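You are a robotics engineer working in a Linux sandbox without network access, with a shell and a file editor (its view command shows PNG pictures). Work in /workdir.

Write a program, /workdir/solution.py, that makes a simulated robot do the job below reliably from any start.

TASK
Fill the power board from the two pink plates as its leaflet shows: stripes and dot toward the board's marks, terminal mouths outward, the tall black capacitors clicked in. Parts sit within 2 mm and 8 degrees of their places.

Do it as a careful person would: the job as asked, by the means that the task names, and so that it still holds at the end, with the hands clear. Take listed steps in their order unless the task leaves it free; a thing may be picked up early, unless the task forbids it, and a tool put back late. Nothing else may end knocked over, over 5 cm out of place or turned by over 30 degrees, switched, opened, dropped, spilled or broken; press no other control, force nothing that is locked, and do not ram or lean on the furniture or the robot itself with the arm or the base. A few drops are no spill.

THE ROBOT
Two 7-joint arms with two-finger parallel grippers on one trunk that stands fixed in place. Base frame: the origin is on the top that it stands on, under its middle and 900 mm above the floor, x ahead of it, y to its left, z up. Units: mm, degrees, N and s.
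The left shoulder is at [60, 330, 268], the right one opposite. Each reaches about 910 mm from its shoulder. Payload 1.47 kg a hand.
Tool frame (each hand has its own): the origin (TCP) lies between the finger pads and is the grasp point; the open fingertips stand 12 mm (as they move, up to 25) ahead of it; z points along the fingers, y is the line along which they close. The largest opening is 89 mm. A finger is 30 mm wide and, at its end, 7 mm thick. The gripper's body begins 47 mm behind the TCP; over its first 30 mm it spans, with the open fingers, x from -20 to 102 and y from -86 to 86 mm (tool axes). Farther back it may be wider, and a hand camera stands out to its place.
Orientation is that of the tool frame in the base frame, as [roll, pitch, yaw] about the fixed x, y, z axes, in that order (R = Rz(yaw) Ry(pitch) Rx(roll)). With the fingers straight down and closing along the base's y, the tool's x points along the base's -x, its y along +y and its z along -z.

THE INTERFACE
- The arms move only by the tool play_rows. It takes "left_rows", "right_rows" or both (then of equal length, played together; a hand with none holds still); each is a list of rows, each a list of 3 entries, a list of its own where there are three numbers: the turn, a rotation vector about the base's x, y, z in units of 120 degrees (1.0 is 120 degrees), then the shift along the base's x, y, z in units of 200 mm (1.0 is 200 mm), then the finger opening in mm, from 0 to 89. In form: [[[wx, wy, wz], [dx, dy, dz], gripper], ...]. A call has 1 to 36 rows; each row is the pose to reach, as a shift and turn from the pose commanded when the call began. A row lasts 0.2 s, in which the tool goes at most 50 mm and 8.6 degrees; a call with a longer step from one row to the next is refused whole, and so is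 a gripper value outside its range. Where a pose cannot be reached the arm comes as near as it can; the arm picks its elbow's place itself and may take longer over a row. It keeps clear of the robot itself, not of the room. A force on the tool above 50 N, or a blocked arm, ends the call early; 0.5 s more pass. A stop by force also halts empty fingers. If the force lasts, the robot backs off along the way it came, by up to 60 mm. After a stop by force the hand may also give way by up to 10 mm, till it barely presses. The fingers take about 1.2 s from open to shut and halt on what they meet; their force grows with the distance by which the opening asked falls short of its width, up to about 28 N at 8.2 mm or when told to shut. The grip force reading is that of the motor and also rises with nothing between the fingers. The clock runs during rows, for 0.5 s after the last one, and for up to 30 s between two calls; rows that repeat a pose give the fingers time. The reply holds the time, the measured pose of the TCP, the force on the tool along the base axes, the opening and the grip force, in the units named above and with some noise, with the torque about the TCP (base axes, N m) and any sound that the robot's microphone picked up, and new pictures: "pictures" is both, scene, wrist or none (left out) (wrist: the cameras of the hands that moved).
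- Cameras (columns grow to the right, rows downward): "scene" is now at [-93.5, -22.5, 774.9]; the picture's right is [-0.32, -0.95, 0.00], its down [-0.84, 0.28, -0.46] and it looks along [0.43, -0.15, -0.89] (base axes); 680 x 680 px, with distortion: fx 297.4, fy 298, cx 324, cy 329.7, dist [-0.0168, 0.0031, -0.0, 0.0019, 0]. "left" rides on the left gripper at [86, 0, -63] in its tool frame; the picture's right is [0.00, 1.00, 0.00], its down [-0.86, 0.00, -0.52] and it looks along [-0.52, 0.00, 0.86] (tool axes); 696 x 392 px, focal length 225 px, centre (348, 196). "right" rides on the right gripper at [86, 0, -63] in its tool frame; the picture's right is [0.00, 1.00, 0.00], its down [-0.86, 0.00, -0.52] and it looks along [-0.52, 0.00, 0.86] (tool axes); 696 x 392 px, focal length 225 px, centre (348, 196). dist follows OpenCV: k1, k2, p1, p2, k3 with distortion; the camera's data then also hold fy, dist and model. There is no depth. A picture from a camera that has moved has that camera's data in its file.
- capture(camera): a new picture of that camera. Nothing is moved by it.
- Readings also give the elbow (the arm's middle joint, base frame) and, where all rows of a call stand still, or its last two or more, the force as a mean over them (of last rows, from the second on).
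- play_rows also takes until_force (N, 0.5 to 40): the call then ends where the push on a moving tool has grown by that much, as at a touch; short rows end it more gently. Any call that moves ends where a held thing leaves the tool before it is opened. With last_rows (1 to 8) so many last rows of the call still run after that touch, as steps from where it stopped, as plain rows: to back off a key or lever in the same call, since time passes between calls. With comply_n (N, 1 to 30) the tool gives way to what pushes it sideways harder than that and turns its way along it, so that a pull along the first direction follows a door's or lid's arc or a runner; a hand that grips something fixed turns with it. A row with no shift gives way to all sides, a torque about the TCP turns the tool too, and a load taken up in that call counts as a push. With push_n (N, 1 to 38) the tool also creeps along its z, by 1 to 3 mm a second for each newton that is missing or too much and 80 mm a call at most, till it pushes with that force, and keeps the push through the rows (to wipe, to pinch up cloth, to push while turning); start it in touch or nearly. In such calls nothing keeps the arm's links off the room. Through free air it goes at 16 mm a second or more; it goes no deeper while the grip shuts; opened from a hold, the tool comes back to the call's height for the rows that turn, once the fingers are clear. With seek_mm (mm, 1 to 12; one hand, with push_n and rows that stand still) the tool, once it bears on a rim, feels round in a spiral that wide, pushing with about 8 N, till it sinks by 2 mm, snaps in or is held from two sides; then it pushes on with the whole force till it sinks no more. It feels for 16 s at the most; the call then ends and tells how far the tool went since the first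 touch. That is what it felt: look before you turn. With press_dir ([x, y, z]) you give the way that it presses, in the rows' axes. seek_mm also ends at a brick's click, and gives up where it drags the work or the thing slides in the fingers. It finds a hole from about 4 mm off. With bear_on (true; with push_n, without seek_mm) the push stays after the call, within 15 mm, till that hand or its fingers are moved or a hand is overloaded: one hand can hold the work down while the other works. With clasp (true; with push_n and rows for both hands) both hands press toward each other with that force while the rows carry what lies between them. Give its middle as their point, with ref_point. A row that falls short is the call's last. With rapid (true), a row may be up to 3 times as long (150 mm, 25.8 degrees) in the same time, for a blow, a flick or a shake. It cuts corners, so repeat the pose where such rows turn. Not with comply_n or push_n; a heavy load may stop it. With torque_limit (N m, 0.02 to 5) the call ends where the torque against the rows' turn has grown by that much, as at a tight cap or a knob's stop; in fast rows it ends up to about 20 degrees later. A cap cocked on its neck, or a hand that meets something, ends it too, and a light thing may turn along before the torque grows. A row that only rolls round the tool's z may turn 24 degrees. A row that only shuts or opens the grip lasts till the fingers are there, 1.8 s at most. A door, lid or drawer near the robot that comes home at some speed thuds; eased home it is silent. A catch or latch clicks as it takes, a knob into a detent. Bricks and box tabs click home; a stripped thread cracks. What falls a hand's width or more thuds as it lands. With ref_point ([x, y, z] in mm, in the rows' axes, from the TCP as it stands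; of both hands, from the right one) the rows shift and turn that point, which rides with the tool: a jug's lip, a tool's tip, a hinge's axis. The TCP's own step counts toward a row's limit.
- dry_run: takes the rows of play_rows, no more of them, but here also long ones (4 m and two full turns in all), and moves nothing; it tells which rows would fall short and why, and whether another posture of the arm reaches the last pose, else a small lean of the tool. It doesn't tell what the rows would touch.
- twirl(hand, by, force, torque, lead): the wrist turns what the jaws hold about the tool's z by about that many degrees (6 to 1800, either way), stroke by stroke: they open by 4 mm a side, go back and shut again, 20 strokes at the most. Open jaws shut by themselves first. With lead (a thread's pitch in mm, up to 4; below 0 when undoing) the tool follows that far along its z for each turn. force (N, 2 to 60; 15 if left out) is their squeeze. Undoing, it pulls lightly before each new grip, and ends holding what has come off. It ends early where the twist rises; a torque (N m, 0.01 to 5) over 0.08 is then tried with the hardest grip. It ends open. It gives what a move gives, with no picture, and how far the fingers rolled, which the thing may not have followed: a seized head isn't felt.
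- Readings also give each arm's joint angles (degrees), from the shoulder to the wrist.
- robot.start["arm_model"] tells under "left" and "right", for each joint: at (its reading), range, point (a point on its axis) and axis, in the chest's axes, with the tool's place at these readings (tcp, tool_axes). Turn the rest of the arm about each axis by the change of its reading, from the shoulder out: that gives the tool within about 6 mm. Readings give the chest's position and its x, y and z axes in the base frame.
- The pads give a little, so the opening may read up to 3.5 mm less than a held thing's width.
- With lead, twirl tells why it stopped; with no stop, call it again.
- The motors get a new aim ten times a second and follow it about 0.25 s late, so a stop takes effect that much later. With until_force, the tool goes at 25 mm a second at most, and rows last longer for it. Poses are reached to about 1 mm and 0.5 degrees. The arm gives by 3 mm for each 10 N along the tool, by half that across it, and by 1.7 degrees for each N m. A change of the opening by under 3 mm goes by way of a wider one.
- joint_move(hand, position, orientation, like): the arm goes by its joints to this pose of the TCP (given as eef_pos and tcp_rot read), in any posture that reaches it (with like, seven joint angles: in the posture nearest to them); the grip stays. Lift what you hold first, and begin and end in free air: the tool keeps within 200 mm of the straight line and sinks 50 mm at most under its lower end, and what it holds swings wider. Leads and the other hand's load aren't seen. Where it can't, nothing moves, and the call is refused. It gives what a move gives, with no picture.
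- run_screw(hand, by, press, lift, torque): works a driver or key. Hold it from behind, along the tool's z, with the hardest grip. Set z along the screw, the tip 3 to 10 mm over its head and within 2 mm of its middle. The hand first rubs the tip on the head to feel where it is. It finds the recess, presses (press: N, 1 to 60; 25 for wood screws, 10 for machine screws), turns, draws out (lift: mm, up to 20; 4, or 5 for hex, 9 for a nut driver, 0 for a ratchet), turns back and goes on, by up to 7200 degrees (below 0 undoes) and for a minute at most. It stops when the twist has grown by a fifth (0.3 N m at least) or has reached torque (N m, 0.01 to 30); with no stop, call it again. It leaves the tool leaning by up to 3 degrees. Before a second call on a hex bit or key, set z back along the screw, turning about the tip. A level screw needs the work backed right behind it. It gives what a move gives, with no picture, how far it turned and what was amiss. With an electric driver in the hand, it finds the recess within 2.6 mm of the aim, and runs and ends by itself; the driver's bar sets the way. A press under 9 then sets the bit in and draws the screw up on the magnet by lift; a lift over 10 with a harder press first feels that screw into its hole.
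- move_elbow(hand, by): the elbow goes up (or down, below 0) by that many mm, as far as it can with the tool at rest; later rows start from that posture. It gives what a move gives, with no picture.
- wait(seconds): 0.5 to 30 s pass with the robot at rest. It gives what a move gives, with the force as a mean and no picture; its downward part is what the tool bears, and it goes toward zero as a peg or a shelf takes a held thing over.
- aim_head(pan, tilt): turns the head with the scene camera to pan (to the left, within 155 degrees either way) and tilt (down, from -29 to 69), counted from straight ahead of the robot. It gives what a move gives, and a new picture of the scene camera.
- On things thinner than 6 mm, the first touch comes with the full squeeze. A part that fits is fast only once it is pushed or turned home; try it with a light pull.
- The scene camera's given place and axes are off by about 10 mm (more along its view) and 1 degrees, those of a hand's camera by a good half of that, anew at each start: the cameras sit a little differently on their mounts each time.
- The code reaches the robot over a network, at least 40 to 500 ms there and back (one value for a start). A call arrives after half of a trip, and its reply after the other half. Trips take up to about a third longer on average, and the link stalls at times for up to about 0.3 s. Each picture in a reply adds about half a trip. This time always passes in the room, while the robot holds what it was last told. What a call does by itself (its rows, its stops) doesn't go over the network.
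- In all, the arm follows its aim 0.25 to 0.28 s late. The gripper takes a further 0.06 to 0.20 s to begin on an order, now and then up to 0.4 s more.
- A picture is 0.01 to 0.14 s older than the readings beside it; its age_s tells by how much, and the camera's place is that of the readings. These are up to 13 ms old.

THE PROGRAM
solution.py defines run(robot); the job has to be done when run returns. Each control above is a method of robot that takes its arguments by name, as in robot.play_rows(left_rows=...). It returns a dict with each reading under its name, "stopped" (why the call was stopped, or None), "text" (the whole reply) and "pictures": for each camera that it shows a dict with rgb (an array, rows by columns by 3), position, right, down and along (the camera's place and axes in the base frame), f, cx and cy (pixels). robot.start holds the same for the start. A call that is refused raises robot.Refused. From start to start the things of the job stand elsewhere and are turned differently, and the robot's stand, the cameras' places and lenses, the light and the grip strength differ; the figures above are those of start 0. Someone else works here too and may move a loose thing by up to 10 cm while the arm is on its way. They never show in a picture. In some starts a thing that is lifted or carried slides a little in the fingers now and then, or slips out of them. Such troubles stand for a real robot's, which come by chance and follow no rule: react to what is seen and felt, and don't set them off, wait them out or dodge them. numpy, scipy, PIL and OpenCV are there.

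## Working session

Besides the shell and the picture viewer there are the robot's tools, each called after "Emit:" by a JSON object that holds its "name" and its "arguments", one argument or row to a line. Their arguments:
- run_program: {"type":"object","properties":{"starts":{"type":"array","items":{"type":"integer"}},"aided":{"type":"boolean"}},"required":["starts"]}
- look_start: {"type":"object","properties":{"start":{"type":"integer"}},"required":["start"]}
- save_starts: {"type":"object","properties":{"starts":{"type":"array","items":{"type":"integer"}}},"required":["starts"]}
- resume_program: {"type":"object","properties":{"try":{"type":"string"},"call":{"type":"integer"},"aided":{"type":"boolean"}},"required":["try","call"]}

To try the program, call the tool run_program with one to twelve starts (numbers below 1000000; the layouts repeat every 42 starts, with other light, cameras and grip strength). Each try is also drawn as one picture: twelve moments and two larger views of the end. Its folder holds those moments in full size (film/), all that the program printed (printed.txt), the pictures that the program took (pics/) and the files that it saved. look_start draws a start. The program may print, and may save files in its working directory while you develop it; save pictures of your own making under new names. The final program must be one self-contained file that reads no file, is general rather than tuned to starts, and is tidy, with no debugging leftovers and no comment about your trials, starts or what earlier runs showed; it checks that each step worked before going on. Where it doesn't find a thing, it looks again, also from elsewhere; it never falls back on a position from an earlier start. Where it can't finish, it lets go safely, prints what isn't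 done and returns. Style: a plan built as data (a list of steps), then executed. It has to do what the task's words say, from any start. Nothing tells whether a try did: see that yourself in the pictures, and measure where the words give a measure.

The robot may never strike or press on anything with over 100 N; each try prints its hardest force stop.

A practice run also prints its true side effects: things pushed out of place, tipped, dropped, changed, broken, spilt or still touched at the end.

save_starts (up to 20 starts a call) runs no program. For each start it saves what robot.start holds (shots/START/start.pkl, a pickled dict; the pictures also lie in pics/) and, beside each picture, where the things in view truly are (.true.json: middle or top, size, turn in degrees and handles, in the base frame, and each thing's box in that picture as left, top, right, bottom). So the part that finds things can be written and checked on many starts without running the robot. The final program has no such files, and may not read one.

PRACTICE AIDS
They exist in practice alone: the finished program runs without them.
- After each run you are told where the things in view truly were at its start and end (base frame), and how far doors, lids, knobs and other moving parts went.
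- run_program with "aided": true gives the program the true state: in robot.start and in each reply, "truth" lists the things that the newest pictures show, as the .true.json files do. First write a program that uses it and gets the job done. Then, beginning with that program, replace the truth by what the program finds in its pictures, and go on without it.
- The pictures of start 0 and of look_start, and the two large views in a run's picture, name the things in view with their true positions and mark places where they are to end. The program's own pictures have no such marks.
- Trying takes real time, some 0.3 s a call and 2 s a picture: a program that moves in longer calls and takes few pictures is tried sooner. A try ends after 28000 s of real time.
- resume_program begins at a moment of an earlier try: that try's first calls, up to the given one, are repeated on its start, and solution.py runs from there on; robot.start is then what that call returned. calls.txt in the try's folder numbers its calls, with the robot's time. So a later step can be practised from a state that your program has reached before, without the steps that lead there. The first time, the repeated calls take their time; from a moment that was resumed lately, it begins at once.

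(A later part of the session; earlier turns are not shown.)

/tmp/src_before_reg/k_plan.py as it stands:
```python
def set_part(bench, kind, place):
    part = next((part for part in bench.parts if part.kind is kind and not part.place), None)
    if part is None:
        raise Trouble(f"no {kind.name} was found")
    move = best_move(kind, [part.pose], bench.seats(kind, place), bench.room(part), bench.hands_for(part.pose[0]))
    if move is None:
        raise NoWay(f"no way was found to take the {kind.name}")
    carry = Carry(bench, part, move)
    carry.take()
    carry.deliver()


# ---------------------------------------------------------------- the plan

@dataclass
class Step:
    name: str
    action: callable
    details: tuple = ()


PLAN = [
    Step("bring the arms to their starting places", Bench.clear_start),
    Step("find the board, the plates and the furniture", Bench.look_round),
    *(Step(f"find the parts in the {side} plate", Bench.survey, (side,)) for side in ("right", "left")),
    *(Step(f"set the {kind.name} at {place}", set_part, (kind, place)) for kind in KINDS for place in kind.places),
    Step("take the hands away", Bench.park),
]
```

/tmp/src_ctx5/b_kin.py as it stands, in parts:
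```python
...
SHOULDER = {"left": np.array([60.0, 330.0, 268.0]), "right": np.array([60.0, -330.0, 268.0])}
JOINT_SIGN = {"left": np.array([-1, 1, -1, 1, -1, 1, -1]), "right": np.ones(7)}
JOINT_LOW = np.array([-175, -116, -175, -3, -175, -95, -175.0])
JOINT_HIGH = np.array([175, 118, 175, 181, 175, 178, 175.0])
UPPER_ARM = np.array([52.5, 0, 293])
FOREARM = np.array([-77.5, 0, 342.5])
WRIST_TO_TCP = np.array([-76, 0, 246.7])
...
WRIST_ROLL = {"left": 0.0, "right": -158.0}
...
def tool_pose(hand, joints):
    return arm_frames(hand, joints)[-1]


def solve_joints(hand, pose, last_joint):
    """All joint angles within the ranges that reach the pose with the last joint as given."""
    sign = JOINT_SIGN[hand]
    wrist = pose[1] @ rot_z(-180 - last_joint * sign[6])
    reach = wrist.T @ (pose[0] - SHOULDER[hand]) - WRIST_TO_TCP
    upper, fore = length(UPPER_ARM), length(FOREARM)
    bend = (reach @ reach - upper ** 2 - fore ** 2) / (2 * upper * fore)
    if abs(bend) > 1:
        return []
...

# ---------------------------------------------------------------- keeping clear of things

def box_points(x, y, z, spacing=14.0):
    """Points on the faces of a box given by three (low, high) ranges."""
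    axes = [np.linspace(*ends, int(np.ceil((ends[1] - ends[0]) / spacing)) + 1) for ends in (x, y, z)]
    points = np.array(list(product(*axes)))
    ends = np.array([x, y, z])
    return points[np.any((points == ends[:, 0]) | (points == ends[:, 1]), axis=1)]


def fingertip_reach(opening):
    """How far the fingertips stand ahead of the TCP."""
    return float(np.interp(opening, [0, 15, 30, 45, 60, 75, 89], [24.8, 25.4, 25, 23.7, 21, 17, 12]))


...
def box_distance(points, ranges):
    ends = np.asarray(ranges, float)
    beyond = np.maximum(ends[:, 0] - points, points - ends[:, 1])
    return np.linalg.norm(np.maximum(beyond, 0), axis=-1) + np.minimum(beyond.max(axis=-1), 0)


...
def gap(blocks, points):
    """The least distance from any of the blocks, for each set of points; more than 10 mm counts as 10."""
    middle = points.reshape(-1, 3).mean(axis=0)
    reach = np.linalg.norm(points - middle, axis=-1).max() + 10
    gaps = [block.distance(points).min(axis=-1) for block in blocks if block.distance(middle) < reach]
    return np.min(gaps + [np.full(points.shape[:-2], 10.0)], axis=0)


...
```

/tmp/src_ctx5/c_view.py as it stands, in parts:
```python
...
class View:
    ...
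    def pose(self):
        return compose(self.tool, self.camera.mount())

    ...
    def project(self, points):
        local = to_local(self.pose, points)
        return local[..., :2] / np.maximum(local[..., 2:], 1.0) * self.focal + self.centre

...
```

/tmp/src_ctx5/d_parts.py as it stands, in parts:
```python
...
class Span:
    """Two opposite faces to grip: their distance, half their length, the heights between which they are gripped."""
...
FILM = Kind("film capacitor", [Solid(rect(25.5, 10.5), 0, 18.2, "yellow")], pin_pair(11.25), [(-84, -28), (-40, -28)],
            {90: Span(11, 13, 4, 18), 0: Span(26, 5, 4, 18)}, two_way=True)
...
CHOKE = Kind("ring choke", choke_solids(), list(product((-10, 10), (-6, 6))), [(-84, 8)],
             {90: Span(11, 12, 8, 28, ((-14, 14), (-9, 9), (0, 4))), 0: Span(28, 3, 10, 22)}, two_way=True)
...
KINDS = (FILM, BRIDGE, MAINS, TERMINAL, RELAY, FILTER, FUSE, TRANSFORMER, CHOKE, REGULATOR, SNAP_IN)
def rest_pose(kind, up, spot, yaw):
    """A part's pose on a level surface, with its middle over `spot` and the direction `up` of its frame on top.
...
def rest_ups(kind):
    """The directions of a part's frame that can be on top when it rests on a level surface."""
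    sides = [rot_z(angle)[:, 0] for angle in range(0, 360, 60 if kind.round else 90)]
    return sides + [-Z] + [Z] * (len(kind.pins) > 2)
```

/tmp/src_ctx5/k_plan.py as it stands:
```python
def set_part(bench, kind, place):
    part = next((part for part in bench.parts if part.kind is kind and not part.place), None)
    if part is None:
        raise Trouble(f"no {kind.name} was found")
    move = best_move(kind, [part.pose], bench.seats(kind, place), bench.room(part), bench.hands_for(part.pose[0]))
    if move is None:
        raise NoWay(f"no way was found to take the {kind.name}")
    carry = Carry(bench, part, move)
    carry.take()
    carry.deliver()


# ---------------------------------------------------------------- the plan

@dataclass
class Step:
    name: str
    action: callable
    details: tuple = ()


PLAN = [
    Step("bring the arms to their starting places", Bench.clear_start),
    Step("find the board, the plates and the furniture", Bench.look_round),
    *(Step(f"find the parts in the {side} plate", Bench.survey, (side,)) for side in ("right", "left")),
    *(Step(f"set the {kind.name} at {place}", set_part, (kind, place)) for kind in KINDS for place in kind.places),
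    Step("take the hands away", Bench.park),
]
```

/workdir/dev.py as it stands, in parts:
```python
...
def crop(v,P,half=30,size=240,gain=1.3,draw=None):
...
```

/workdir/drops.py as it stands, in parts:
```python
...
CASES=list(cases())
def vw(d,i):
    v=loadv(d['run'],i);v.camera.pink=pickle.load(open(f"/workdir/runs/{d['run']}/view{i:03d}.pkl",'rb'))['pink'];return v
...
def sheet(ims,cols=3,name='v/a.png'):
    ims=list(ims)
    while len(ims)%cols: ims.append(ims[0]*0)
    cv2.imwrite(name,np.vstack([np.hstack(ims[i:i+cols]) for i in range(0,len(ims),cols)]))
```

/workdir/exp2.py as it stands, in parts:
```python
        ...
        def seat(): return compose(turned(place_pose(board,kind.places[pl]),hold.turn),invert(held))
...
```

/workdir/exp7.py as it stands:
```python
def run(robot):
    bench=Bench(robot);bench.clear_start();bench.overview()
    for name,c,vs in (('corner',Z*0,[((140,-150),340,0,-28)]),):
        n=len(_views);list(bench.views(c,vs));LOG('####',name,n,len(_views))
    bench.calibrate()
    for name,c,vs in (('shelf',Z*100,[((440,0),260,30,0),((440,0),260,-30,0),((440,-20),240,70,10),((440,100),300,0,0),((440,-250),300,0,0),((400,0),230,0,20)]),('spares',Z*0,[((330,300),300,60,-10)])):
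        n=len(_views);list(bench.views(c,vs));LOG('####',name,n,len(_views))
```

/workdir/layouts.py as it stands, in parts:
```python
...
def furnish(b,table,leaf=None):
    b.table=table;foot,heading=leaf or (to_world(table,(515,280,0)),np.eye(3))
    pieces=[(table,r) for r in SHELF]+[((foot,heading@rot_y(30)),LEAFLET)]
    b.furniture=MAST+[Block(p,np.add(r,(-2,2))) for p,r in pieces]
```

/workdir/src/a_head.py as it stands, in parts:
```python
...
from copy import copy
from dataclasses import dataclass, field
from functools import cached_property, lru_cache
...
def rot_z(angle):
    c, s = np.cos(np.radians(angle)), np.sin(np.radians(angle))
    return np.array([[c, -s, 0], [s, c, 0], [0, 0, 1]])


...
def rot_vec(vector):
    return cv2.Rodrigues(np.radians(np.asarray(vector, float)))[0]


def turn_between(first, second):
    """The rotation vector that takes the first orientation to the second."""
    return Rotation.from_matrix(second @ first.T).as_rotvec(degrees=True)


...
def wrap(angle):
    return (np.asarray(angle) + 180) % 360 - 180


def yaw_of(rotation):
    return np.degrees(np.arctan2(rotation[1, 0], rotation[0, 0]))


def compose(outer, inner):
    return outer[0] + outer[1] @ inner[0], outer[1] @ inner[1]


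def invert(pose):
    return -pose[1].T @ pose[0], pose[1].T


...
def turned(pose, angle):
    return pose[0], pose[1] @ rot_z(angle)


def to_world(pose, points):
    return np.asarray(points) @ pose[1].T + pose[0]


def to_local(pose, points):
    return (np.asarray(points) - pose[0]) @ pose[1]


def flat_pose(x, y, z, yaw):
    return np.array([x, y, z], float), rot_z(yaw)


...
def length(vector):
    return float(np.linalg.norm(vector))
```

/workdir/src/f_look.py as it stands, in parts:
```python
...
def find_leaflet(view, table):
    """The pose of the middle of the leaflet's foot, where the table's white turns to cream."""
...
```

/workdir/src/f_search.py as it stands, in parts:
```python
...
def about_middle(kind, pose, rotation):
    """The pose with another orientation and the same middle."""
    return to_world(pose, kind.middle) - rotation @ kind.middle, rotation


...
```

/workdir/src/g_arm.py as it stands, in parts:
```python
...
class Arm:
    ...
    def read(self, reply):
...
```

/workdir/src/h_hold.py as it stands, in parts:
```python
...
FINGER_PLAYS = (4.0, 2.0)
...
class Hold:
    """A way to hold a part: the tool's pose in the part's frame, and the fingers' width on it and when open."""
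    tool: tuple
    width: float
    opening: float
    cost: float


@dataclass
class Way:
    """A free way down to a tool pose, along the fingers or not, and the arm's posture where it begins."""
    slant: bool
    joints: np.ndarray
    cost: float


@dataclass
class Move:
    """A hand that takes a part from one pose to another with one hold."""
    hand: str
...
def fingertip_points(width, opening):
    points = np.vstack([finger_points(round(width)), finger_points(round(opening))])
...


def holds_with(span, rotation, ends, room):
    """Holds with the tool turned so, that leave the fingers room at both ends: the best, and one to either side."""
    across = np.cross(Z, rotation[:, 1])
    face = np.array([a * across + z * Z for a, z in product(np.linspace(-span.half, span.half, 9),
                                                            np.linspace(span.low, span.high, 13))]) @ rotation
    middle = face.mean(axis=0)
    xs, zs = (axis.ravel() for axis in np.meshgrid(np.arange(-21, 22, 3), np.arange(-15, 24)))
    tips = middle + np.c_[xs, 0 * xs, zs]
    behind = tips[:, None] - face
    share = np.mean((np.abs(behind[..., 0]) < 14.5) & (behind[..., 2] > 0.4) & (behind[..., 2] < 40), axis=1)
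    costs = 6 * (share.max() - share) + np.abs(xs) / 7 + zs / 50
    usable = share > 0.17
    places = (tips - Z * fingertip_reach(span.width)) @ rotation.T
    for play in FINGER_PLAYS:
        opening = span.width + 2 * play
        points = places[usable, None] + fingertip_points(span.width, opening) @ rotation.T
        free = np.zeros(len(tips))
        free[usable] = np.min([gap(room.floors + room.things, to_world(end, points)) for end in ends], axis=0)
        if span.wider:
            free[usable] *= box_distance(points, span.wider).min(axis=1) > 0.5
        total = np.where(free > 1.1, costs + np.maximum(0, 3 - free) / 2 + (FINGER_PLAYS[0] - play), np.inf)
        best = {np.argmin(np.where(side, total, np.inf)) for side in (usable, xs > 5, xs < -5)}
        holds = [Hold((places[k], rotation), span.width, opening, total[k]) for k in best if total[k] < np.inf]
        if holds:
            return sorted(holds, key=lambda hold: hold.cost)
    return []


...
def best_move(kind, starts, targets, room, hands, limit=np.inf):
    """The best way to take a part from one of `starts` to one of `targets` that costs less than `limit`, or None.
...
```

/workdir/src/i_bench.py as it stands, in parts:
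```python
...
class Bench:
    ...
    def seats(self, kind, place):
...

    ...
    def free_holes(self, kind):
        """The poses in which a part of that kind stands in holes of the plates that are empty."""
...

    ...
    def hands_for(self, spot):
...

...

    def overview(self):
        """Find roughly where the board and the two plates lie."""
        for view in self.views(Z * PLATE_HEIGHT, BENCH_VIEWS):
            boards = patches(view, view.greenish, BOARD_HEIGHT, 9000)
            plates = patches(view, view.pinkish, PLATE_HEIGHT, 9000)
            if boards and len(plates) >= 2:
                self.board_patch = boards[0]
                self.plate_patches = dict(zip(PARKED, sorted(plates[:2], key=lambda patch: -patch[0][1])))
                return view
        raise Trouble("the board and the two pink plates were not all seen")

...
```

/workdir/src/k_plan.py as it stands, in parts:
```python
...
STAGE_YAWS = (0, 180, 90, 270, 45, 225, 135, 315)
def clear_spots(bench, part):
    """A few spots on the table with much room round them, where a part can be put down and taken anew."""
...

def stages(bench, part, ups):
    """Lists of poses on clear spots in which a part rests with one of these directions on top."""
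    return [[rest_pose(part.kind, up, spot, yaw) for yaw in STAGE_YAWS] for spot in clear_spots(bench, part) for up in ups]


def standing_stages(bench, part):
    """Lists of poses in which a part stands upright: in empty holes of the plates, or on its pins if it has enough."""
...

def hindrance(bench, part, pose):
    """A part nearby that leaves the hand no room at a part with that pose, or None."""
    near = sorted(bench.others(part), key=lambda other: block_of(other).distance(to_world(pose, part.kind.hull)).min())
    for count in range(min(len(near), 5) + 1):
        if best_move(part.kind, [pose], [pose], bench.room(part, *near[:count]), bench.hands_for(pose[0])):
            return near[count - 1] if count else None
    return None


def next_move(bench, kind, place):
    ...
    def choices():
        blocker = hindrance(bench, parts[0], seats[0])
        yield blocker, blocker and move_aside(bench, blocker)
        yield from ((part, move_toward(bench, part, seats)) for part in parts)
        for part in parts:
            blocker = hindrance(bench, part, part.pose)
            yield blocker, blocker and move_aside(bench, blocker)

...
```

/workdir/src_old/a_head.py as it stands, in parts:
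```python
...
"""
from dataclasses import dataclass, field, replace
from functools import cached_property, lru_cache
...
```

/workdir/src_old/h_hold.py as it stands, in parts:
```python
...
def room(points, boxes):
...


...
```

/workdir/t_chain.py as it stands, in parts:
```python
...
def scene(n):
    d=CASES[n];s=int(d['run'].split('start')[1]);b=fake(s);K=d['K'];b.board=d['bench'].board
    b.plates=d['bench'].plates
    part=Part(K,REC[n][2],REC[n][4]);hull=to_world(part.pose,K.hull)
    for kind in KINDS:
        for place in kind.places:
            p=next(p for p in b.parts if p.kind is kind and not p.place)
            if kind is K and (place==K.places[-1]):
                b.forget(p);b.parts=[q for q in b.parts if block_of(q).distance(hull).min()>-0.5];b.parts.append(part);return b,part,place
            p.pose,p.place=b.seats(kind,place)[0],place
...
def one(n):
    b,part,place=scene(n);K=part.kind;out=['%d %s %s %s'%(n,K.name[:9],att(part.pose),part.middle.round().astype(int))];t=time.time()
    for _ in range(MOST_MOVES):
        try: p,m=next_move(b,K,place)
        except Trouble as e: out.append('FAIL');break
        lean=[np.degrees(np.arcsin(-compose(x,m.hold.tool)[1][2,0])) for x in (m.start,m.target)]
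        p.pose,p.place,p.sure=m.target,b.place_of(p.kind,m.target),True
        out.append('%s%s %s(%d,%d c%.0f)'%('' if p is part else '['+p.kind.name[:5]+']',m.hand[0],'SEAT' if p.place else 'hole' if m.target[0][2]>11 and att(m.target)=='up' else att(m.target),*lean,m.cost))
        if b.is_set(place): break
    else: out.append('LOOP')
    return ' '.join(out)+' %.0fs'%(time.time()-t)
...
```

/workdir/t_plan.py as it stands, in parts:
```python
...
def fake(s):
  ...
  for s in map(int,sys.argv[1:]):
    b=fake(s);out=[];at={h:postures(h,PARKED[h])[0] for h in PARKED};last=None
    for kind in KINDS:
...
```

```bash
cd /workdir && export OMP_NUM_THREADS=1 OPENBLAS_NUM_THREADS=1 && python - <<'E' 2>&1 | grep -v '^$' | head -30 | cut -c1-150
from t_chain import *
import cProfile,pstats
cProfile.run('print(one(17))','/tmp/p');pstats.Stats('/tmp/p').sort_stats('cumtime').print_stats(24)
E
```

```text
17 bridge re down [351 -56   6] l down(-1,0 c11) FAIL 70s
Mon Dec 21 19:52:52 2026    /tmp/p
         1457822 function calls (1457787 primitive calls) in 70.036 seconds
   Ordered by: cumulative time
   List reduced from 364 to 24 due to restriction <24>
   ncalls  tottime  percall  cumtime  percall filename:lineno(function)
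        1    0.000    0.000   70.036   70.036 {built-in method builtins.exec}
        1    0.000    0.000   70.036   70.036 <string>:1(<module>)
        1    0.000    0.000   70.036   70.036 /workdir/t_chain.py:18(one)
        2    0.000    0.000   70.034   35.017 <string>:2198(next_move)
        7    0.000    0.000   70.034   10.005 <string>:2206(choices)
       51    0.093    0.002   69.984    1.372 <string>:1482(best_move)
      314    1.989    0.006   68.702    0.219 <string>:1423(holds_with)
    87/73    0.000    0.000   68.691    0.941 {built-in method builtins.next}
        4    0.000    0.000   68.413   17.103 <string>:2209(<genexpr>)
        2    0.000    0.000   68.413   34.206 <string>:2154(move_toward)
       22    0.000    0.000   68.412    3.110 <string>:2169(ways)
       48    0.000    0.000   68.366    1.424 <string>:2158(move)
     1394    2.525    0.002   63.391    0.045 <string>:250(gap)
    39730    0.108    0.000   51.700    0.001 <string>:243(distance)
    39730   12.924    0.000   44.945    0.001 <string>:224(box_distance)
       14    0.000    0.000   40.335    2.881 <string>:2177(<genexpr>)
    98787   36.049    0.000   36.049    0.000 {method 'reduce' of 'numpy.ufunc' objects}
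        4    0.000    0.000   27.981    6.995 <string>:2161(by_way_of)
    45461    0.038    0.000   20.019    0.000 {method 'max' of 'numpy.ndarray' objects}
    39810    6.566    0.000    6.572    0.000 <string>:84(to_local)
     1701    3.491    0.002    3.492    0.002 <string>:80(to_world)
```

```bash
cd /workdir && export OMP_NUM_THREADS=1 OPENBLAS_NUM_THREADS=1 && python - <<'E'
def sub(f,a,b,n=1):
    s=open(f).read();assert s.count(a)>=1,(f,a);open(f,'w').write(s.replace(a,b) if n==0 else s.replace(a,b,n))
f='src/b_kin.py'
sub(f,'''    ends = np.asarray(ranges, float)
    beyond = np.maximum(ends[:, 0] - points, points - ends[:, 1])
    return np.linalg.norm(np.maximum(beyond, 0), axis=-1) + np.minimum(beyond.max(axis=-1), 0)
''','''    x, y, z = (np.abs(points[..., axis] - (low + high) / 2) - (high - low) / 2 for axis, (low, high) in enumerate(ranges))
    outside = np.sqrt(np.maximum(x, 0) ** 2 + np.maximum(y, 0) ** 2 + np.maximum(z, 0) ** 2)
    return outside + np.minimum(np.maximum(np.maximum(x, y), z), 0)
''')
sub(f,'''    middle = points.reshape(-1, 3).mean(axis=0)
    reach = np.linalg.norm(points - middle, axis=-1).max() + 10
''','''    low, high = (np.array([end(points[..., axis]) for axis in range(3)]) for end in (np.min, np.max))
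    middle, reach = (low + high) / 2, length(high - low) / 2 + 10
''')
f='src/h_hold.py'
s=open(f).read()
a=s.index('    usable = share > 0.17');b=s.index('        total = np.where(free')
s=s[:a]+'''    places = (tips - Z * fingertip_reach(span.width)) @ rotation.T
    for play in FINGER_PLAYS:
        opening, free = span.width + 2 * play, np.where(share > 0.17, 10.0, 0.0)
        for thinning, end in product((9, 1), ends):
            usable = free > 1.1
            if usable.any():
                points = places[usable, None] + fingertip_points(span.width, opening)[::thinning] @ rotation.T
                free[usable] = np.minimum(free[usable], gap(room.floors + room.things, to_world(end, points)))
                if span.wider:
                    free[usable] *= box_distance(points, span.wider).min(axis=1) > 0.5
'''+s[b:]
s=s.replace("for side in (usable, xs > 5, xs < -5)","for side in (True, xs > 5, xs < -5)")
open(f,'w').write(s)
E
python - <<'E' 2>&1 | grep -v '^$' | head -24 | cut -c1-150
from t_chain import *
import cProfile,pstats
cProfile.run('print(one(17));print(one(9))','/tmp/p');pstats.Stats('/tmp/p').sort_stats('tottime').print_stats(14)
E
```

```text
17 bridge re down [351 -56   6] l down(-1,0 c11) FAIL 3s
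9 output te side [ 248 -258   25] r side(0,0 c5) FAIL 65s
Mon Dec 21 19:54:16 2026    /tmp/p
         34278753 function calls (34272343 primitive calls) in 68.378 seconds
   Ordered by: internal time
   List reduced from 367 to 14 due to restriction <14>
   ncalls  tottime  percall  cumtime  percall filename:lineno(function)
   234972   11.847    0.000   27.153    0.000 <string>:128(solve_joints)
   558985    7.238    0.000   13.284    0.000 <string>:224(box_distance)
  2235940    6.046    0.000    6.046    0.000 <string>:225(<genexpr>)
   561265    4.953    0.000    5.013    0.000 <string>:84(to_local)
  1813938    3.924    0.000    3.924    0.000 {method 'reduce' of 'numpy.ufunc' objects}
  1207141    3.417    0.000    4.778    0.000 <string>:38(rot_y)
  2660307    2.703    0.000    2.703    0.000 {built-in method numpy.array}
     1333    2.495    0.002    9.633    0.007 <string>:1423(holds_with)
    75168    2.329    0.000    4.382    0.000 <string>:230(rod_distance)
   741712    2.254    0.000    3.135    0.000 <string>:33(rot_z)
   564476    1.511    0.000    1.577    0.000 <string>:56(wrap)
   558985    1.466    0.000   20.593    0.000 <string>:243(distance)
   224218    1.466    0.000    1.592    0.000 <string>:80(to_world)
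```

```bash
cd /workdir && export OMP_NUM_THREADS=1 OPENBLAS_NUM_THREADS=1 && python - <<'E'
f='src/b_kin.py'
s=open(f).read()
a=s.index('def solve_joints');b=s.index('# ---------------------------------------------------------------- keeping clear')
s=s[:a]+'''def turns_about(axis, angles):
    return Rotation.from_rotvec(np.outer(angles, axis), degrees=True).as_matrix()


def solve_joints(hand, pose, last_joints):
    """Rows of all joint angles within the ranges that reach the pose with the last joint at one of the given angles."""
    sign, q7 = JOINT_SIGN[hand], np.repeat(last_joints, 4)
    branch, side = np.resize([1, 1, -1, -1], len(q7)), np.resize([1, -1], len(q7))
    wrist = pose[1] @ turns_about(Z, -180 - q7 * sign[6])
    reach = (pose[0] - SHOULDER[hand]) @ wrist - WRIST_TO_TCP
    upper, fore = length(UPPER_ARM), length(FOREARM)
    bend = (np.sum(reach ** 2, axis=1) - upper ** 2 - fore ** 2) / (2 * upper * fore)
    q4 = np.degrees(np.arccos(bend.clip(-1, 1)) + np.arctan2(*UPPER_ARM[::2]) - np.arctan2(*FOREARM[::2]))
    span = turns_about(Y, -q4) @ UPPER_ARM + FOREARM
    ratio = span[:, 2] / np.hypot(reach[:, 0], reach[:, 2])
    q6 = np.degrees(branch * np.arccos(ratio.clip(-1, 1)) - np.arctan2(reach[:, 0], reach[:, 2]))
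    bent = np.einsum("nij,nj->ni", turns_about(Y, q6), reach)
    q5 = np.degrees(np.arctan2(span[:, 1], span[:, 0]) - np.arctan2(bent[:, 1], bent[:, 0]))
    arm = wrist @ turns_about(Y, -q6) @ turns_about(Z, -q5) @ turns_about(Y, -q4)
    q1, q2, q3 = np.degrees([np.arctan2(side * arm[:, 1, 2], side * arm[:, 0, 2]), side * np.arccos(arm[:, 2, 2].clip(-1, 1)),
                             np.arctan2(side * arm[:, 2, 1], -side * arm[:, 2, 0])])
    joints = wrap(np.c_[q1, q2, q3, q4, q5, q6, q7] * sign)
    joints[:, 3], joints[:, 6] = q4, q7
    return joints[(abs(bend) < 1) & (abs(ratio) < 1) & np.all((joints > JOINT_LOW + 2) & (joints < JOINT_HIGH - 2), axis=1)]


def strain(hand, joints):
    """How awkward a posture is: wrist rolled from how the arm likes it, elbow swung out, joints near their ends."""
    near_limit = np.maximum(0, 18 - np.minimum(joints - JOINT_LOW, JOINT_HIGH - joints))
    return abs(joints[..., 4] - WRIST_ROLL[hand]) / 15 + (joints[..., 2] / 70) ** 2 + near_limit.sum(axis=-1) / 3


def postures(hand, pose, near=None):
    """Distinct postures for a tool pose, first those that are handy and close to the posture `near`."""
    found = solve_joints(hand, pose, np.arange(-164, 165, 4.0))
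    found = found[(abs(found[:, 2]) < 110) & (abs(found[:, 0]) < 150) & (abs(found[:, 4] - WRIST_ROLL[hand]) < 150)]
    found = found[np.argsort(strain(hand, found) + (0 if near is None else abs(found - near)[:, :6].max(axis=1) / 50))]
    while len(found):
        yield found[0]
        found = found[abs(found - found[0]).max(axis=1) > 12]


def follow(hand, joints, pose):
    """The posture that a short straight move from `joints` to the pose ends in, or None."""
    twist = turn_between(tool_pose(hand, joints)[1], pose[1]) @ pose[1][:, 2]
    near = solve_joints(hand, pose, joints[6] + twist * JOINT_SIGN[hand][6] + np.arange(-24, 25, 3))
    best = min(near, key=lambda q: length(q - joints), default=None)
    return best if best is not None and np.abs(best - joints).max() < 60 else None


'''+s[b:]
open(f,'w').write(s)
E
sed -i 's/postures(h,PARKED\[h\])\[0\]/next(postures(h,PARKED[h]))/g' t_plan.py
python - <<'E' 2>&1 | grep -v '^$' | head -24 | cut -c1-150
from t_chain import *
import cProfile,pstats
cProfile.run('print(one(17));print(one(9))','/tmp/p');pstats.Stats('/tmp/p').sort_stats('cumtime').print_stats(24)
E
```

```text
17 bridge re down [351 -56   6] l down(-1,0 c11) FAIL 3s
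9 output te side [ 248 -258   25] r side(0,0 c5) FAIL 36s
Mon Dec 21 19:55:33 2026    /tmp/p
         14551796 function calls (14545386 primitive calls) in 39.831 seconds
   Ordered by: cumulative time
   List reduced from 382 to 24 due to restriction <24>
   ncalls  tottime  percall  cumtime  percall filename:lineno(function)
        1    0.000    0.000   39.832   39.832 {built-in method builtins.exec}
        1    0.000    0.000   39.832   39.832 <string>:1(<module>)
        2    0.000    0.000   39.832   19.916 /workdir/t_chain.py:18(one)
        4    0.000    0.000   39.827    9.957 <string>:2189(next_move)
       14    0.000    0.000   39.827    2.845 <string>:2197(choices)
      230    0.078    0.000   39.769    0.173 <string>:1473(best_move)
  2296/88    0.004    0.000   39.517    0.449 {built-in method builtins.next}
        8    0.000    0.000   39.400    4.925 <string>:2200(<genexpr>)
        4    0.000    0.000   39.400    9.850 <string>:2145(move_toward)
       32    0.000    0.000   39.400    1.231 <string>:2160(ways)
      224    0.002    0.000   39.348    0.176 <string>:2149(move)
        8    0.000    0.000   36.720    4.590 <string>:2152(by_way_of)
5464/1286    0.005    0.000   32.269    0.025 {built-in method builtins.any}
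      192    0.000    0.000   32.267    0.168 <string>:2155(<genexpr>)
     2280    0.006    0.000   27.740    0.012 <string>:1478(first_way)
     3002    0.015    0.000   27.726    0.009 <string>:1480(<genexpr>)
     3428    0.465    0.000   27.699    0.008 <string>:1448(ways_to)
```

```bash
cd /workdir && export OMP_NUM_THREADS=1 OPENBLAS_NUM_THREADS=1 && cat > t_flip.py <<'E'
from t_plan import *
from multiprocessing import Pool
def one(a):
    s,K=a[0],KINDS[a[1]];b=fake(s)
    for kind in KINDS:
        for place in kind.places:
            p=next(p for p in b.parts if p.kind is kind and not p.place)
            if kind is K and place==K.places[-1]: break
            p.pose,p.place=b.seats(kind,place)[0],place
        else: continue
        break
    p.pose=flat_pose(300,-200,100,0);spots=clear_spots(b,p);room=b.room(p);seats=b.seats(K,place);st=standing_stages(b,p);out=[K.name[:8]];H=('left','right')
    for up in rest_ups(K)[:(1 if K.round else 4)]+[-Z]:
        o=[]
        for spot in spots[:2]:
            poses=[rest_pose(K,up,spot,y) for y in STAGE_YAWS]
            if up[2]<0: o.append('/'.join(str(int(best_move(K,poses,[rest_pose(K,u,spot,y) for y in STAGE_YAWS],room,H) is not None)) for u in rest_ups(K)[:2]));continue
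            o.append('%d,%d'%(sum(best_move(K,[q],seats,room,H,30) is not None for q in poses),sum(any(best_move(K,[q],g,room,H,30) for g in st[:2]) for q in poses)))
        out.append('%s:%s'%(np.round(up).astype(int),' '.join(o)))
    return ' '.join(out)+(' '+str(np.array(spots)[:,:2].tolist()) if K is FILM else '')
if __name__=='__main__':
    for r in Pool(2).imap(one,[(int(s),k) for s in sys.argv[1:] for k in range(11)]): print(r,flush=True)
E
timeout 550 python t_flip.py 14 3
```

```text
film cap [1 0 0]:5,5 5,5 [0 1 0]:2,2 2,2 [-1  0  0]:5,5 5,5 [ 0 -1  0]:2,2 2,2 [ 0  0 -1]:1/0 1/0 [[130.0, -140.0], [170.0, 20.0], [130.0, 140.0]]
bridge r [1 0 0]:5,5 4,5 [0 1 0]:0,5 0,5 [-1  0  0]:5,5 4,5 [ 0 -1  0]:0,5 0,5 [ 0  0 -1]:0/0 0/0
mains te [1 0 0]:5,5 5,5 [0 1 0]:1,4 2,5 [-1  0  0]:5,5 5,5 [ 0 -1  0]:5,4 5,5 [ 0  0 -1]:1/0 1/0
output t [1 0 0]:3,5 5,5 [0 1 0]:3,0 5,0 [-1  0  0]:3,5 5,5 [ 0 -1  0]:0,0 0,0 [ 0  0 -1]:1/0 1/0
output r [1 0 0]:4,5 5,5 [0 1 0]:3,3 4,4 [-1  0  0]:5,5 5,5 [ 0 -1  0]:2,3 2,4 [ 0  0 -1]:1/1 1/1
filter c [1 0 0]:2,5 4,5 [ 0  0 -1]:1/1 1/1
fuse hol [1 0 0]:1,1 2,2 [ 0  0 -1]:1/1 1/1
transfor [1 0 0]:5,5 4,4 [0 1 0]:0,5 0,4 [-1  0  0]:5,5 4,4 [ 0 -1  0]:4,5 4,4 [ 0  0 -1]:1/1 1/1
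ring cho [1 0 0]:5,5 5,5 [0 1 0]:0,5 0,4 [-1  0  0]:5,5 5,5 [ 0 -1  0]:5,5 4,4 [ 0  0 -1]:0/1 0/1
regulato [1 0 0]:5,5 5,4 [0 1 0]:0,5 0,4 [-1  0  0]:5,5 5,5 [ 0 -1  0]:3,5 4,4 [ 0  0 -1]:0/1 0/1
snap-in  [1 0 0]:5,7 5,5 [ 0  0 -1]:1/1 1/1
film cap [1 0 0]:6,6 3,3 [0 1 0]:1,1 1,1 [-1  0  0]:6,6 3,3 [ 0 -1  0]:1,1 1,1 [ 0  0 -1]:1/0 1/0 [[130.0, -120.0], [350.0, 200.0], [230.0, 200.0]]
bridge r [1 0 0]:4,4 3,3 [0 1 0]:0,4 0,3 [-1  0  0]:5,4 3,3 [ 0 -1  0]:0,4 0,3 [ 0  0 -1]:0/0 0/0
mains te [1 0 0]:4,6 3,3 [0 1 0]:0,0 1,1 [-1  0  0]:6,6 3,3 [ 0 -1  0]:5,0 3,1 [ 0  0 -1]:1/0 1/0
output t [1 0 0]:4,4 4,4 [0 1 0]:4,4 3,3 [-1  0  0]:2,4 3,4 [ 0 -1  0]:0,4 0,3 [ 0  0 -1]:1/0 1/0
output r [1 0 0]:4,6 3,3 [0 1 0]:2,4 1,3 [-1  0  0]:6,6 3,3 [ 0 -1  0]:0,2 0,1 [ 0  0 -1]:1/0 1/1
filter c [1 0 0]:1,4 3,3 [ 0  0 -1]:1/1 1/1
fuse hol [1 0 0]:0,1 1,2 [ 0  0 -1]:1/1 1/1
transfor [1 0 0]:5,7 4,4 [0 1 0]:0,7 0,4 [-1  0  0]:5,7 4,4 [ 0 -1  0]:3,7 4,4 [ 0  0 -1]:1/1 1/1
ring cho [1 0 0]:6,7 4,5 [0 1 0]:0,5 0,4 [-1  0  0]:6,7 4,5 [ 0 -1  0]:5,5 4,4 [ 0  0 -1]:0/1 0/1
regulato [1 0 0]:5,6 4,5 [0 1 0]:1,6 3,4 [-1  0  0]:6,7 5,5 [ 0 -1  0]:2,6 3,4 [ 0  0 -1]:0/1 0/1
snap-in  [1 0 0]:5,7 4,4 [ 0  0 -1]:1/1 1/1
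```

```bash
cd /workdir && export OMP_NUM_THREADS=1 OPENBLAS_NUM_THREADS=1 && python - <<'E'
f='src/k_plan.py'
s=open(f).read()
a=s.index('def stages(');b=s.index('def hindrance')
s=s[:a]+'''def stages(bench, part):
    """Where a part can be left on its way, as lists of poses with the same side on top; upright ones first."""
    kind, up = part.kind, part.pose[1][2]
    turns = [turn for turn in (0, 180, 90, 270) if all(np.linalg.norm(kind.tips - tip, axis=1).min() < 0.1
                                                       for tip in kind.tips @ rot_z(turn).T)]
    ups = [side for side in rest_ups(kind) if side[2] > -0.5 or not (kind.round or kind is CHOKE)]
    if kind.round and abs(up[2]) < 0.7:
        ups = [rot_z(np.degrees(np.arctan2(up[1], up[0]))) @ side for side in ups]
    return ([[turned(hole, turn) for turn in turns] for hole in bench.free_holes(kind)]
            + [[rest_pose(kind, side, spot, yaw) for yaw in STAGE_YAWS]
               for side in sorted(ups, key=lambda side: -2 * side[2] - side @ up) for spot in clear_spots(bench, part)])


def tipped(kind, pose, up):
    """A pose on the table tipped a little toward that direction being on top; let go, the part settles by itself."""
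    rotation = pose[1] @ rot_vec(14 * np.cross(up, pose[1][2]))
    place = about_middle(kind, pose, rotation)[0]
    return place - Z * to_world((place, rotation), kind.hull)[:, 2].min(), rotation


def staging_move(bench, part, start, targets):
    """A move of a part from a pose to one of the targets; what is laid down is not turned all the way."""
    if targets and targets[0][1][2, 2] < 0.9:
        targets = [tipped(part.kind, target, start[1][2]) for target in targets]
    return targets and best_move(part.kind, [start], targets, bench.room(part), bench.hands_for(start[0]))


def move_toward(bench, part, seats):
    """The first of the fewest moves that bring a part to one of the seats, or None."""
    stops = stages(bench, part)

    @lru_cache(maxsize=None)
    def useful(stop, moves):
        """The poses of a stop from which that many moves lead to a seat."""
        return [pose for pose in stops[stop] if first_move(pose, moves)]

    def first_move(start, moves):
        if moves == 1:
            return staging_move(bench, part, start, seats)
        return next(filter(None, (staging_move(bench, part, start, useful(stop, moves - 1)) for stop in range(len(stops))
                                  if staging_move(bench, part, start, stops[stop]))), None)

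    counts = (1, 2, 3, 4) if part.sure or part.upright else (2, 1, 3, 4)
    return next(filter(None, (first_move(part.pose, moves) for moves in counts)), None)


def move_aside(bench, part):
    """A move that takes a part out of the way, or None."""
    return next(filter(None, (staging_move(bench, part, part.pose, stop) for stop in stages(bench, part))), None)


'''+s[b:]
open(f,'w').write(s)
E
(timeout 1500 python t_chain.py > /tmp/chain.txt 2>&1 &) ; sleep 420; cat /tmp/chain.txt
```

```text
0 film capa side [ 271 -185   25] l side(-1,0 c5) l SEAT(-65,25 c16) 1s
1 bridge re up [ 320 -115   30] l SEAT(0,0 c2) 0s
2 output re down [ 263 -211   30] r slant(-49,26 c17) l side(3,-6 c5) l SEAT(-63,29 c14) 3s
4 regulator side [ 384 -201   37] l side(0,0 c6) l SEAT(-65,25 c11) 4s
5 film capa side [374 -16   6] l side(0,0 c5) l SEAT(-65,25 c16) 3s
6 film capa side [423 215   6] FAIL 8s
7 mains ter side [292 -27   7] l side(0,0 c4) l SEAT(-54,35 c15) 2s
9 output te side [ 248 -258   25] r down(10,-66 c14) l slant(27,-46 c14) l side(-3,6 c4) r SEAT(-63,29 c16) 83s
10 output re side [ 337 -185   25] r SEAT(-60,29 c18) 0s
11 output re slant [ 352 -365   29] r side(-26,1 c12) l SEAT(-61,20 c9) 5s
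13 filter ca side [ 227 -486   19] r side(0,0 c9) r SEAT(-65,25 c15) 5s
14 transform up [429 114  28] l SEAT(31,29 c8) 2s
15 ring chok side [304 -38   8] l side(9,2 c10) l SEAT(-62,29 c13) 2s
17 bridge re down [351 -56   6] l down(-1,0 c11) l slant(-64,11 c16) l side(6,16 c7) l SEAT(28,-65 c17) 21s
19 output re side [ 243 -463   18] r side(-1,0 c6) l SEAT(-54,35 c15) 3s
20 filter ca side [ 394 -368    9] r SEAT(31,-59 c12) 0s
21 filter ca side [ 254 -378   10] r side(1,0 c7) r SEAT(-54,35 c19) 5s
22 fuse hold side [ 301 -216   26] [filte]r hole(0,0 c5) r side(-1,0 c2) r hole(-60,29 c18) r SEAT(0,0 c2) 58s
23 transform up [429  90  28] l SEAT(20,20 c7) 2s
24 ring chok side [ 338 -109   25] FAIL 7s
25 regulator up [423  19  30] l SEAT(24,25 c4) 2s
26 bridge re side [ 335 -135   28] l hole(24,-65 c14) l SEAT(0,0 c3) 1s
28 output te side [ 289 -369   10] FAIL 8s
29 output re side [ 248 -295   25] r side(0,0 c6) r SEAT(-54,35 c24) 3s
30 filter ca side [ 302 -220   26] l side(1,0 c7) r SEAT(-64,25 c21) 5s
31 filter ca side [ 343 -243   26] [filte]r hole(0,0 c7) r side(0,0 c3) l SEAT(-60,29 c16) 39s
32 filter ca slant [ 304 -379   13] r side(-13,8 c11) r SEAT(-66,29 c20) 5s
33 fuse hold side [ 300 -441   18] r side(4,1 c2) r hole(-66,25 c20) r SEAT(0,0 c3) 23s
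34 transform down [375 204  16] l slant(15,-61 c7) l side(18,8 c11) l up(33,-59 c10) l SEAT(10,10 c4) 21s
35 ring chok side [355 103  20] r SEAT(-62,29 c20) 0s
36 regulator side [ 464 -212   11] FAIL 10s
38 mains ter down [ 209 -207   28] l slant(9,-66 c8) l side(11,21 c7) l SEAT(-58,35 c11) 5s
39 output re side [ 256 -406   15] r SEAT(29,-59 c11) 0s
40 filter ca side [ 269 -330   27] r SEAT(24,-65 c16) 1s
41 fuse hold side [ 236 -485   18] r side(-9,-9 c3) r hole(-65,25 c18) r SEAT(0,0 c3) 22s
42 transform down [452 -79  16] FAIL 80s
44 regulator slant [ 430 -129   10] l side(-15,-26 c6) r SEAT(-58,35 c19) 4s
45 film capa side [230 -50   6] l SEAT(-58,29 c16) 0s
46 output re side [ 283 -280   25] r SEAT(-59,29 c13) 0s
47 filter ca side [ 370 -480   19] [snap-]r slant(-55,21 c5) r hole(26,-65 c16) r SEAT(0,0 c2) 24s
48 transform up [411 -47  23] l SEAT(20,20 c8) 2s
49 ring chok up [346 109  27] l SEAT(0,0 c1) 0s
50 regulator up [407  45  31] l SEAT(19,20 c4) 2s
52 film capa side [ 293 -107   25] l side(4,-2 c8) l SEAT(-62,29 c15) 1s
53 film capa side [239  40  17] l side(2,4 c11) l SEAT(-64,25 c17) 2s
54 mains ter down [ 264 -226   28] r slant(9,-66 c12) l side(-8,1 c5) l SEAT(-63,29 c16) 4s
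56 output te side [ 327 -361   10] r hole(29,-59 c12) r SEAT(0,0 c2) 1s
57 output re down [ 215 -448   22] r slant(19,-56 c8) l side(3,-6 c3) r SEAT(-63,29 c14) 6s
58 filter ca side [ 215 -356    8] r side(0,0 c6) r hole(-64,25 c16) r SEAT(0,0 c3) 30s
59 transform up [ 360 -131   41] l SEAT(0,0 c1) 0s
60 ring chok side [238 324   0] l side(0,0 c14) l hole(25,-65 c17) l SEAT(0,0 c2) 7s
61 regulator up [350 -15  30] l SEAT(0,0 c1) 0s
63 film capa side [ 275 -139   24] l side(0,0 c11) l SEAT(-65,25 c15) 1s
64 mains ter side [237 -16  18] l side(0,0 c4) l SEAT(-64,25 c14) 1s
65 output te side [ 247 -292   29] r hole(-60,29 c13) r SEAT(0,0 c2) 1s
67 transform down [449 -82  16] FAIL 44s
68 ring chok side [307 -63  15] l up(23,-65 c18) l SEAT(0,0 c1) 2s
69 regulator side [ 315 -283   29] r side(0,0 c6) r SEAT(-65,25 c16) 5s
```

```bash
cd /workdir && export OMP_NUM_THREADS=1 OPENBLAS_NUM_THREADS=1 && python - <<'E'
from t_chain import *
ims=[]
for n in (6,24,28,36,42,67):
    d=CASES[n];V=[vw(d,i) for i in d['close'][:2]];b,p,_=scene(n)
    print(n,p.kind.name,p.middle.round(),'up',p.pose[1][2].round(2),'u',p.pose[1][:,0].round(2),'v',p.pose[1][:,1].round(2),'table',b.table[0],'board',b.board[0].round())
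    ims.append(np.hstack([crop(v,d['c'],75,230,1.2) for v in V]))
sheet(ims,2)
E
```

```text
6 film capacitor [423. 215.   6.] up [-0.    1.    0.01] u [ 0.95 -0.32 -0.  ] v [0.01 0.01 1.  ] table [ -48. -530.    0.] board [ 330. -189.   19.]
24 ring choke [ 338. -109.   25.] up [-0.02  0.98 -0.18] u [-0.68  0.73 -0.02] v [0.12 0.14 0.98] table [ -48. -580.    0.] board [ 299. -204.   19.]
28 output terminal [ 289. -369.   10.] up [ 1.   -0.01 -0.01] u [-0.01  0.02  1.  ] v [ 0.43  0.9  -0.01] table [ -48. -580.    0.] board [ 315. -224.   19.]
36 regulator [ 464. -212.   11.] up [ 0.01 -1.    0.  ] u [0.99 0.1  0.01] v [ 0.01  0.   -1.  ] table [ -48. -580.    0.] board [ 315. -224.   19.]
42 transformer [452. -79.  16.] up [ 0.02  0.02 -1.  ] u [ 0.65 -0.76  0.02] v [-0.76 -0.65  0.02] table [ -48. -580.    0.] board [ 272. -225.   19.]
67 transformer [449. -82.  16.] up [ 0.01 -0.01 -1.  ] u [-0.2  -0.98  0.01] v [-0.98  0.2  -0.01] table [ -48. -580.    0.] board [ 302. -212.   19.]
```

View /workdir/v/a.png

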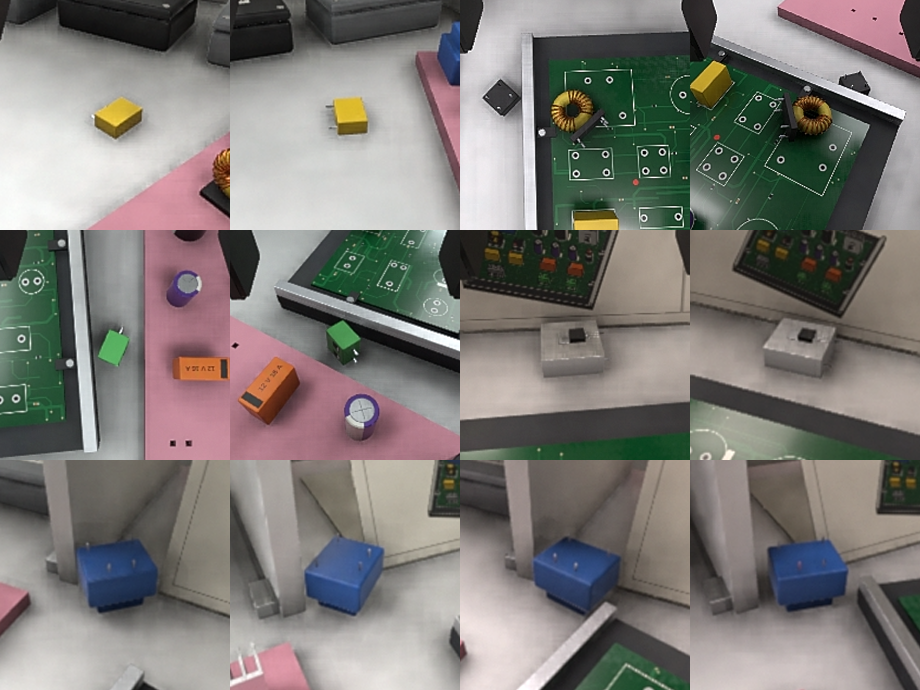

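```bash
cd /workdir && export OMP_NUM_THREADS=1 OPENBLAS_NUM_THREADS=1 && python - <<'E'
def sub(f,a,b,n=1):
    s=open(f).read();assert s.count(a)>=1,(f,a);open(f,'w').write(s.replace(a,b) if n==0 else s.replace(a,b,n))
f='src/k_plan.py'
sub(f,'''def move_aside(bench, part):
    """A move that takes a part out of the way, or None."""
    return next(filter(None, (staging_move(bench, part, part.pose, stop) for stop in stages(bench, part))), None)
''','''def rough_move(bench, part):
    """A move to a clear spot with the fingers across the part in any direction that they have room for, or None."""
    points = to_world(part.pose, np.vstack([part.kind.tips] + [solid.corners for solid in part.solids]))
    body, moves = to_world(part.pose, part.kind.hull), []
    targets = [flat_pose(*spot, yaw) for spot in clear_spots(bench, part) for yaw in STAGE_YAWS]
    for yaw in range(0, 180, 15):
        low, high = (end(points @ rot_z(yaw), axis=0) for end in (np.min, np.max))
        frame = flat_pose(*rot_z(yaw) @ np.r_[(low + high)[:2] / 2, low[2]], yaw)
        along, width, height = high - low
        lump = Lump(to_local(frame, body), {90: Span(width, along / 4, 0.2 * height, 0.8 * height)})
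        move = targets and best_move(lump, [frame], targets, bench.room(part), bench.hands_for(frame[0]))
        if move:
            inner = compose(invert(frame), part.pose)
            hold = replace(move.hold, tool=compose(invert(inner), move.hold.tool), rough=True)
            moves.append(Move(move.hand, hold, part.pose, compose(move.target, inner), move.cost + width / 2))
    return min(moves, key=lambda move: move.cost, default=None)


def move_aside(bench, part):
    """A move that takes a part out of the way, or None."""
    moves = (staging_move(bench, part, part.pose, stop) for stop in stages(bench, part))
    return next(filter(None, moves), None) or rough_move(bench, part)
''')
sub(f,'''            yield blocker, blocker and move_aside(bench, blocker)

''','''            yield blocker, blocker and move_aside(bench, blocker)
            yield part, rough_move(bench, part)

''')
sub('src/a_head.py','dataclass, field','dataclass, field, replace')
sub('src/h_hold.py','''    opening: float
    cost: float


@dataclass
class Way''','''    opening: float
    cost: float
    rough: bool = False     # not on two flat faces


@dataclass
class Lump:
    """All that matters of a thing for choosing a hold."""
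    hull: np.ndarray
    spans: dict
    round: bool = False


@dataclass
class Way''')
E
sed -i "s/out.append('%s%s %s(%d,%d c%.0f)'%('' if/out.append('ROUGH '*m.hold.rough+'%s%s %s(%d,%d c%.0f)'%('' if/" t_chain.py; timeout 560 python t_chain.py 6 24 28 36 42 67
```

```text
6 film capa side [423 215   6] ROUGH l side(24,24 c24) l side(-5,-5 c11) l SEAT(-59,29 c15) 15s
24 ring chok side [ 338 -109   25] ROUGH l side(0,0 c19) r up(35,-65 c22) l SEAT(0,0 c1) 11s
28 output te side [ 289 -369   10] ROUGH r side(-10,-10 c21) l side(0,0 c4) r SEAT(30,-59 c15) 19s
36 regulator side [ 464 -212   11] FAIL 19s
42 transform down [452 -79  16] FAIL 119s
67 transform down [449 -82  16] FAIL 71s
```

```bash
cd /workdir && export OMP_NUM_THREADS=1 OPENBLAS_NUM_THREADS=1 && python - <<'E'
def sub(f,a,b,n=1):
    s=open(f).read();assert s.count(a)>=1,(f,a);open(f,'w').write(s.replace(a,b) if n==0 else s.replace(a,b,n))
sub('t_chain.py',"    b.plates=d['bench'].plates\n","    b.plates=d['bench'].plates;furnish(b,b.table,find_leaflet(vw(d,d['overview']),b.table))\n")
from t_chain import *
ims=[]
for n in (36,42,67,17):
    b,p,_=scene(n);d=CASES[n];v=vw(d,d['overview']);L=b.furniture[-1];print(L.pose[0],yaw_of(L.pose[1]))
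    pts=[(v.project(to_world(f.pose,box_points(*np.clip(f.ranges,-700,700),spacing=12))),(0,0,255)) for f in (b.furniture[3],)]
    pts.append((v.project(to_world(L.pose,[(0,y,z) for y in np.arange(-260,251,10) for z in (0,)]+[(0,y,z) for y in (-260,250) for z in range(0,200,10)])),(255,0,0)))
    ims.append(crop(v,np.array([450,-150,0]),150,400,1.2,pts[1:]))
sheet(ims,2)
E
timeout 500 python t_chain.py 36 42 67
```

```text
[ 498. -300.    0.] 3.0000000000000004
[ 456. -300.    0.] -3.0000000000000004
[ 471.67 -300.      0.  ] 0.6666666666666667
[ 487.67 -300.      0.  ] -1.3333333333333333
36 regulator side [ 464 -212   11] ROUGH l side(0,0 c25) l SEAT(-64,25 c13) 21s
42 transform down [452 -79  16] FAIL 116s
67 transform down [449 -82  16] FAIL 67s
```

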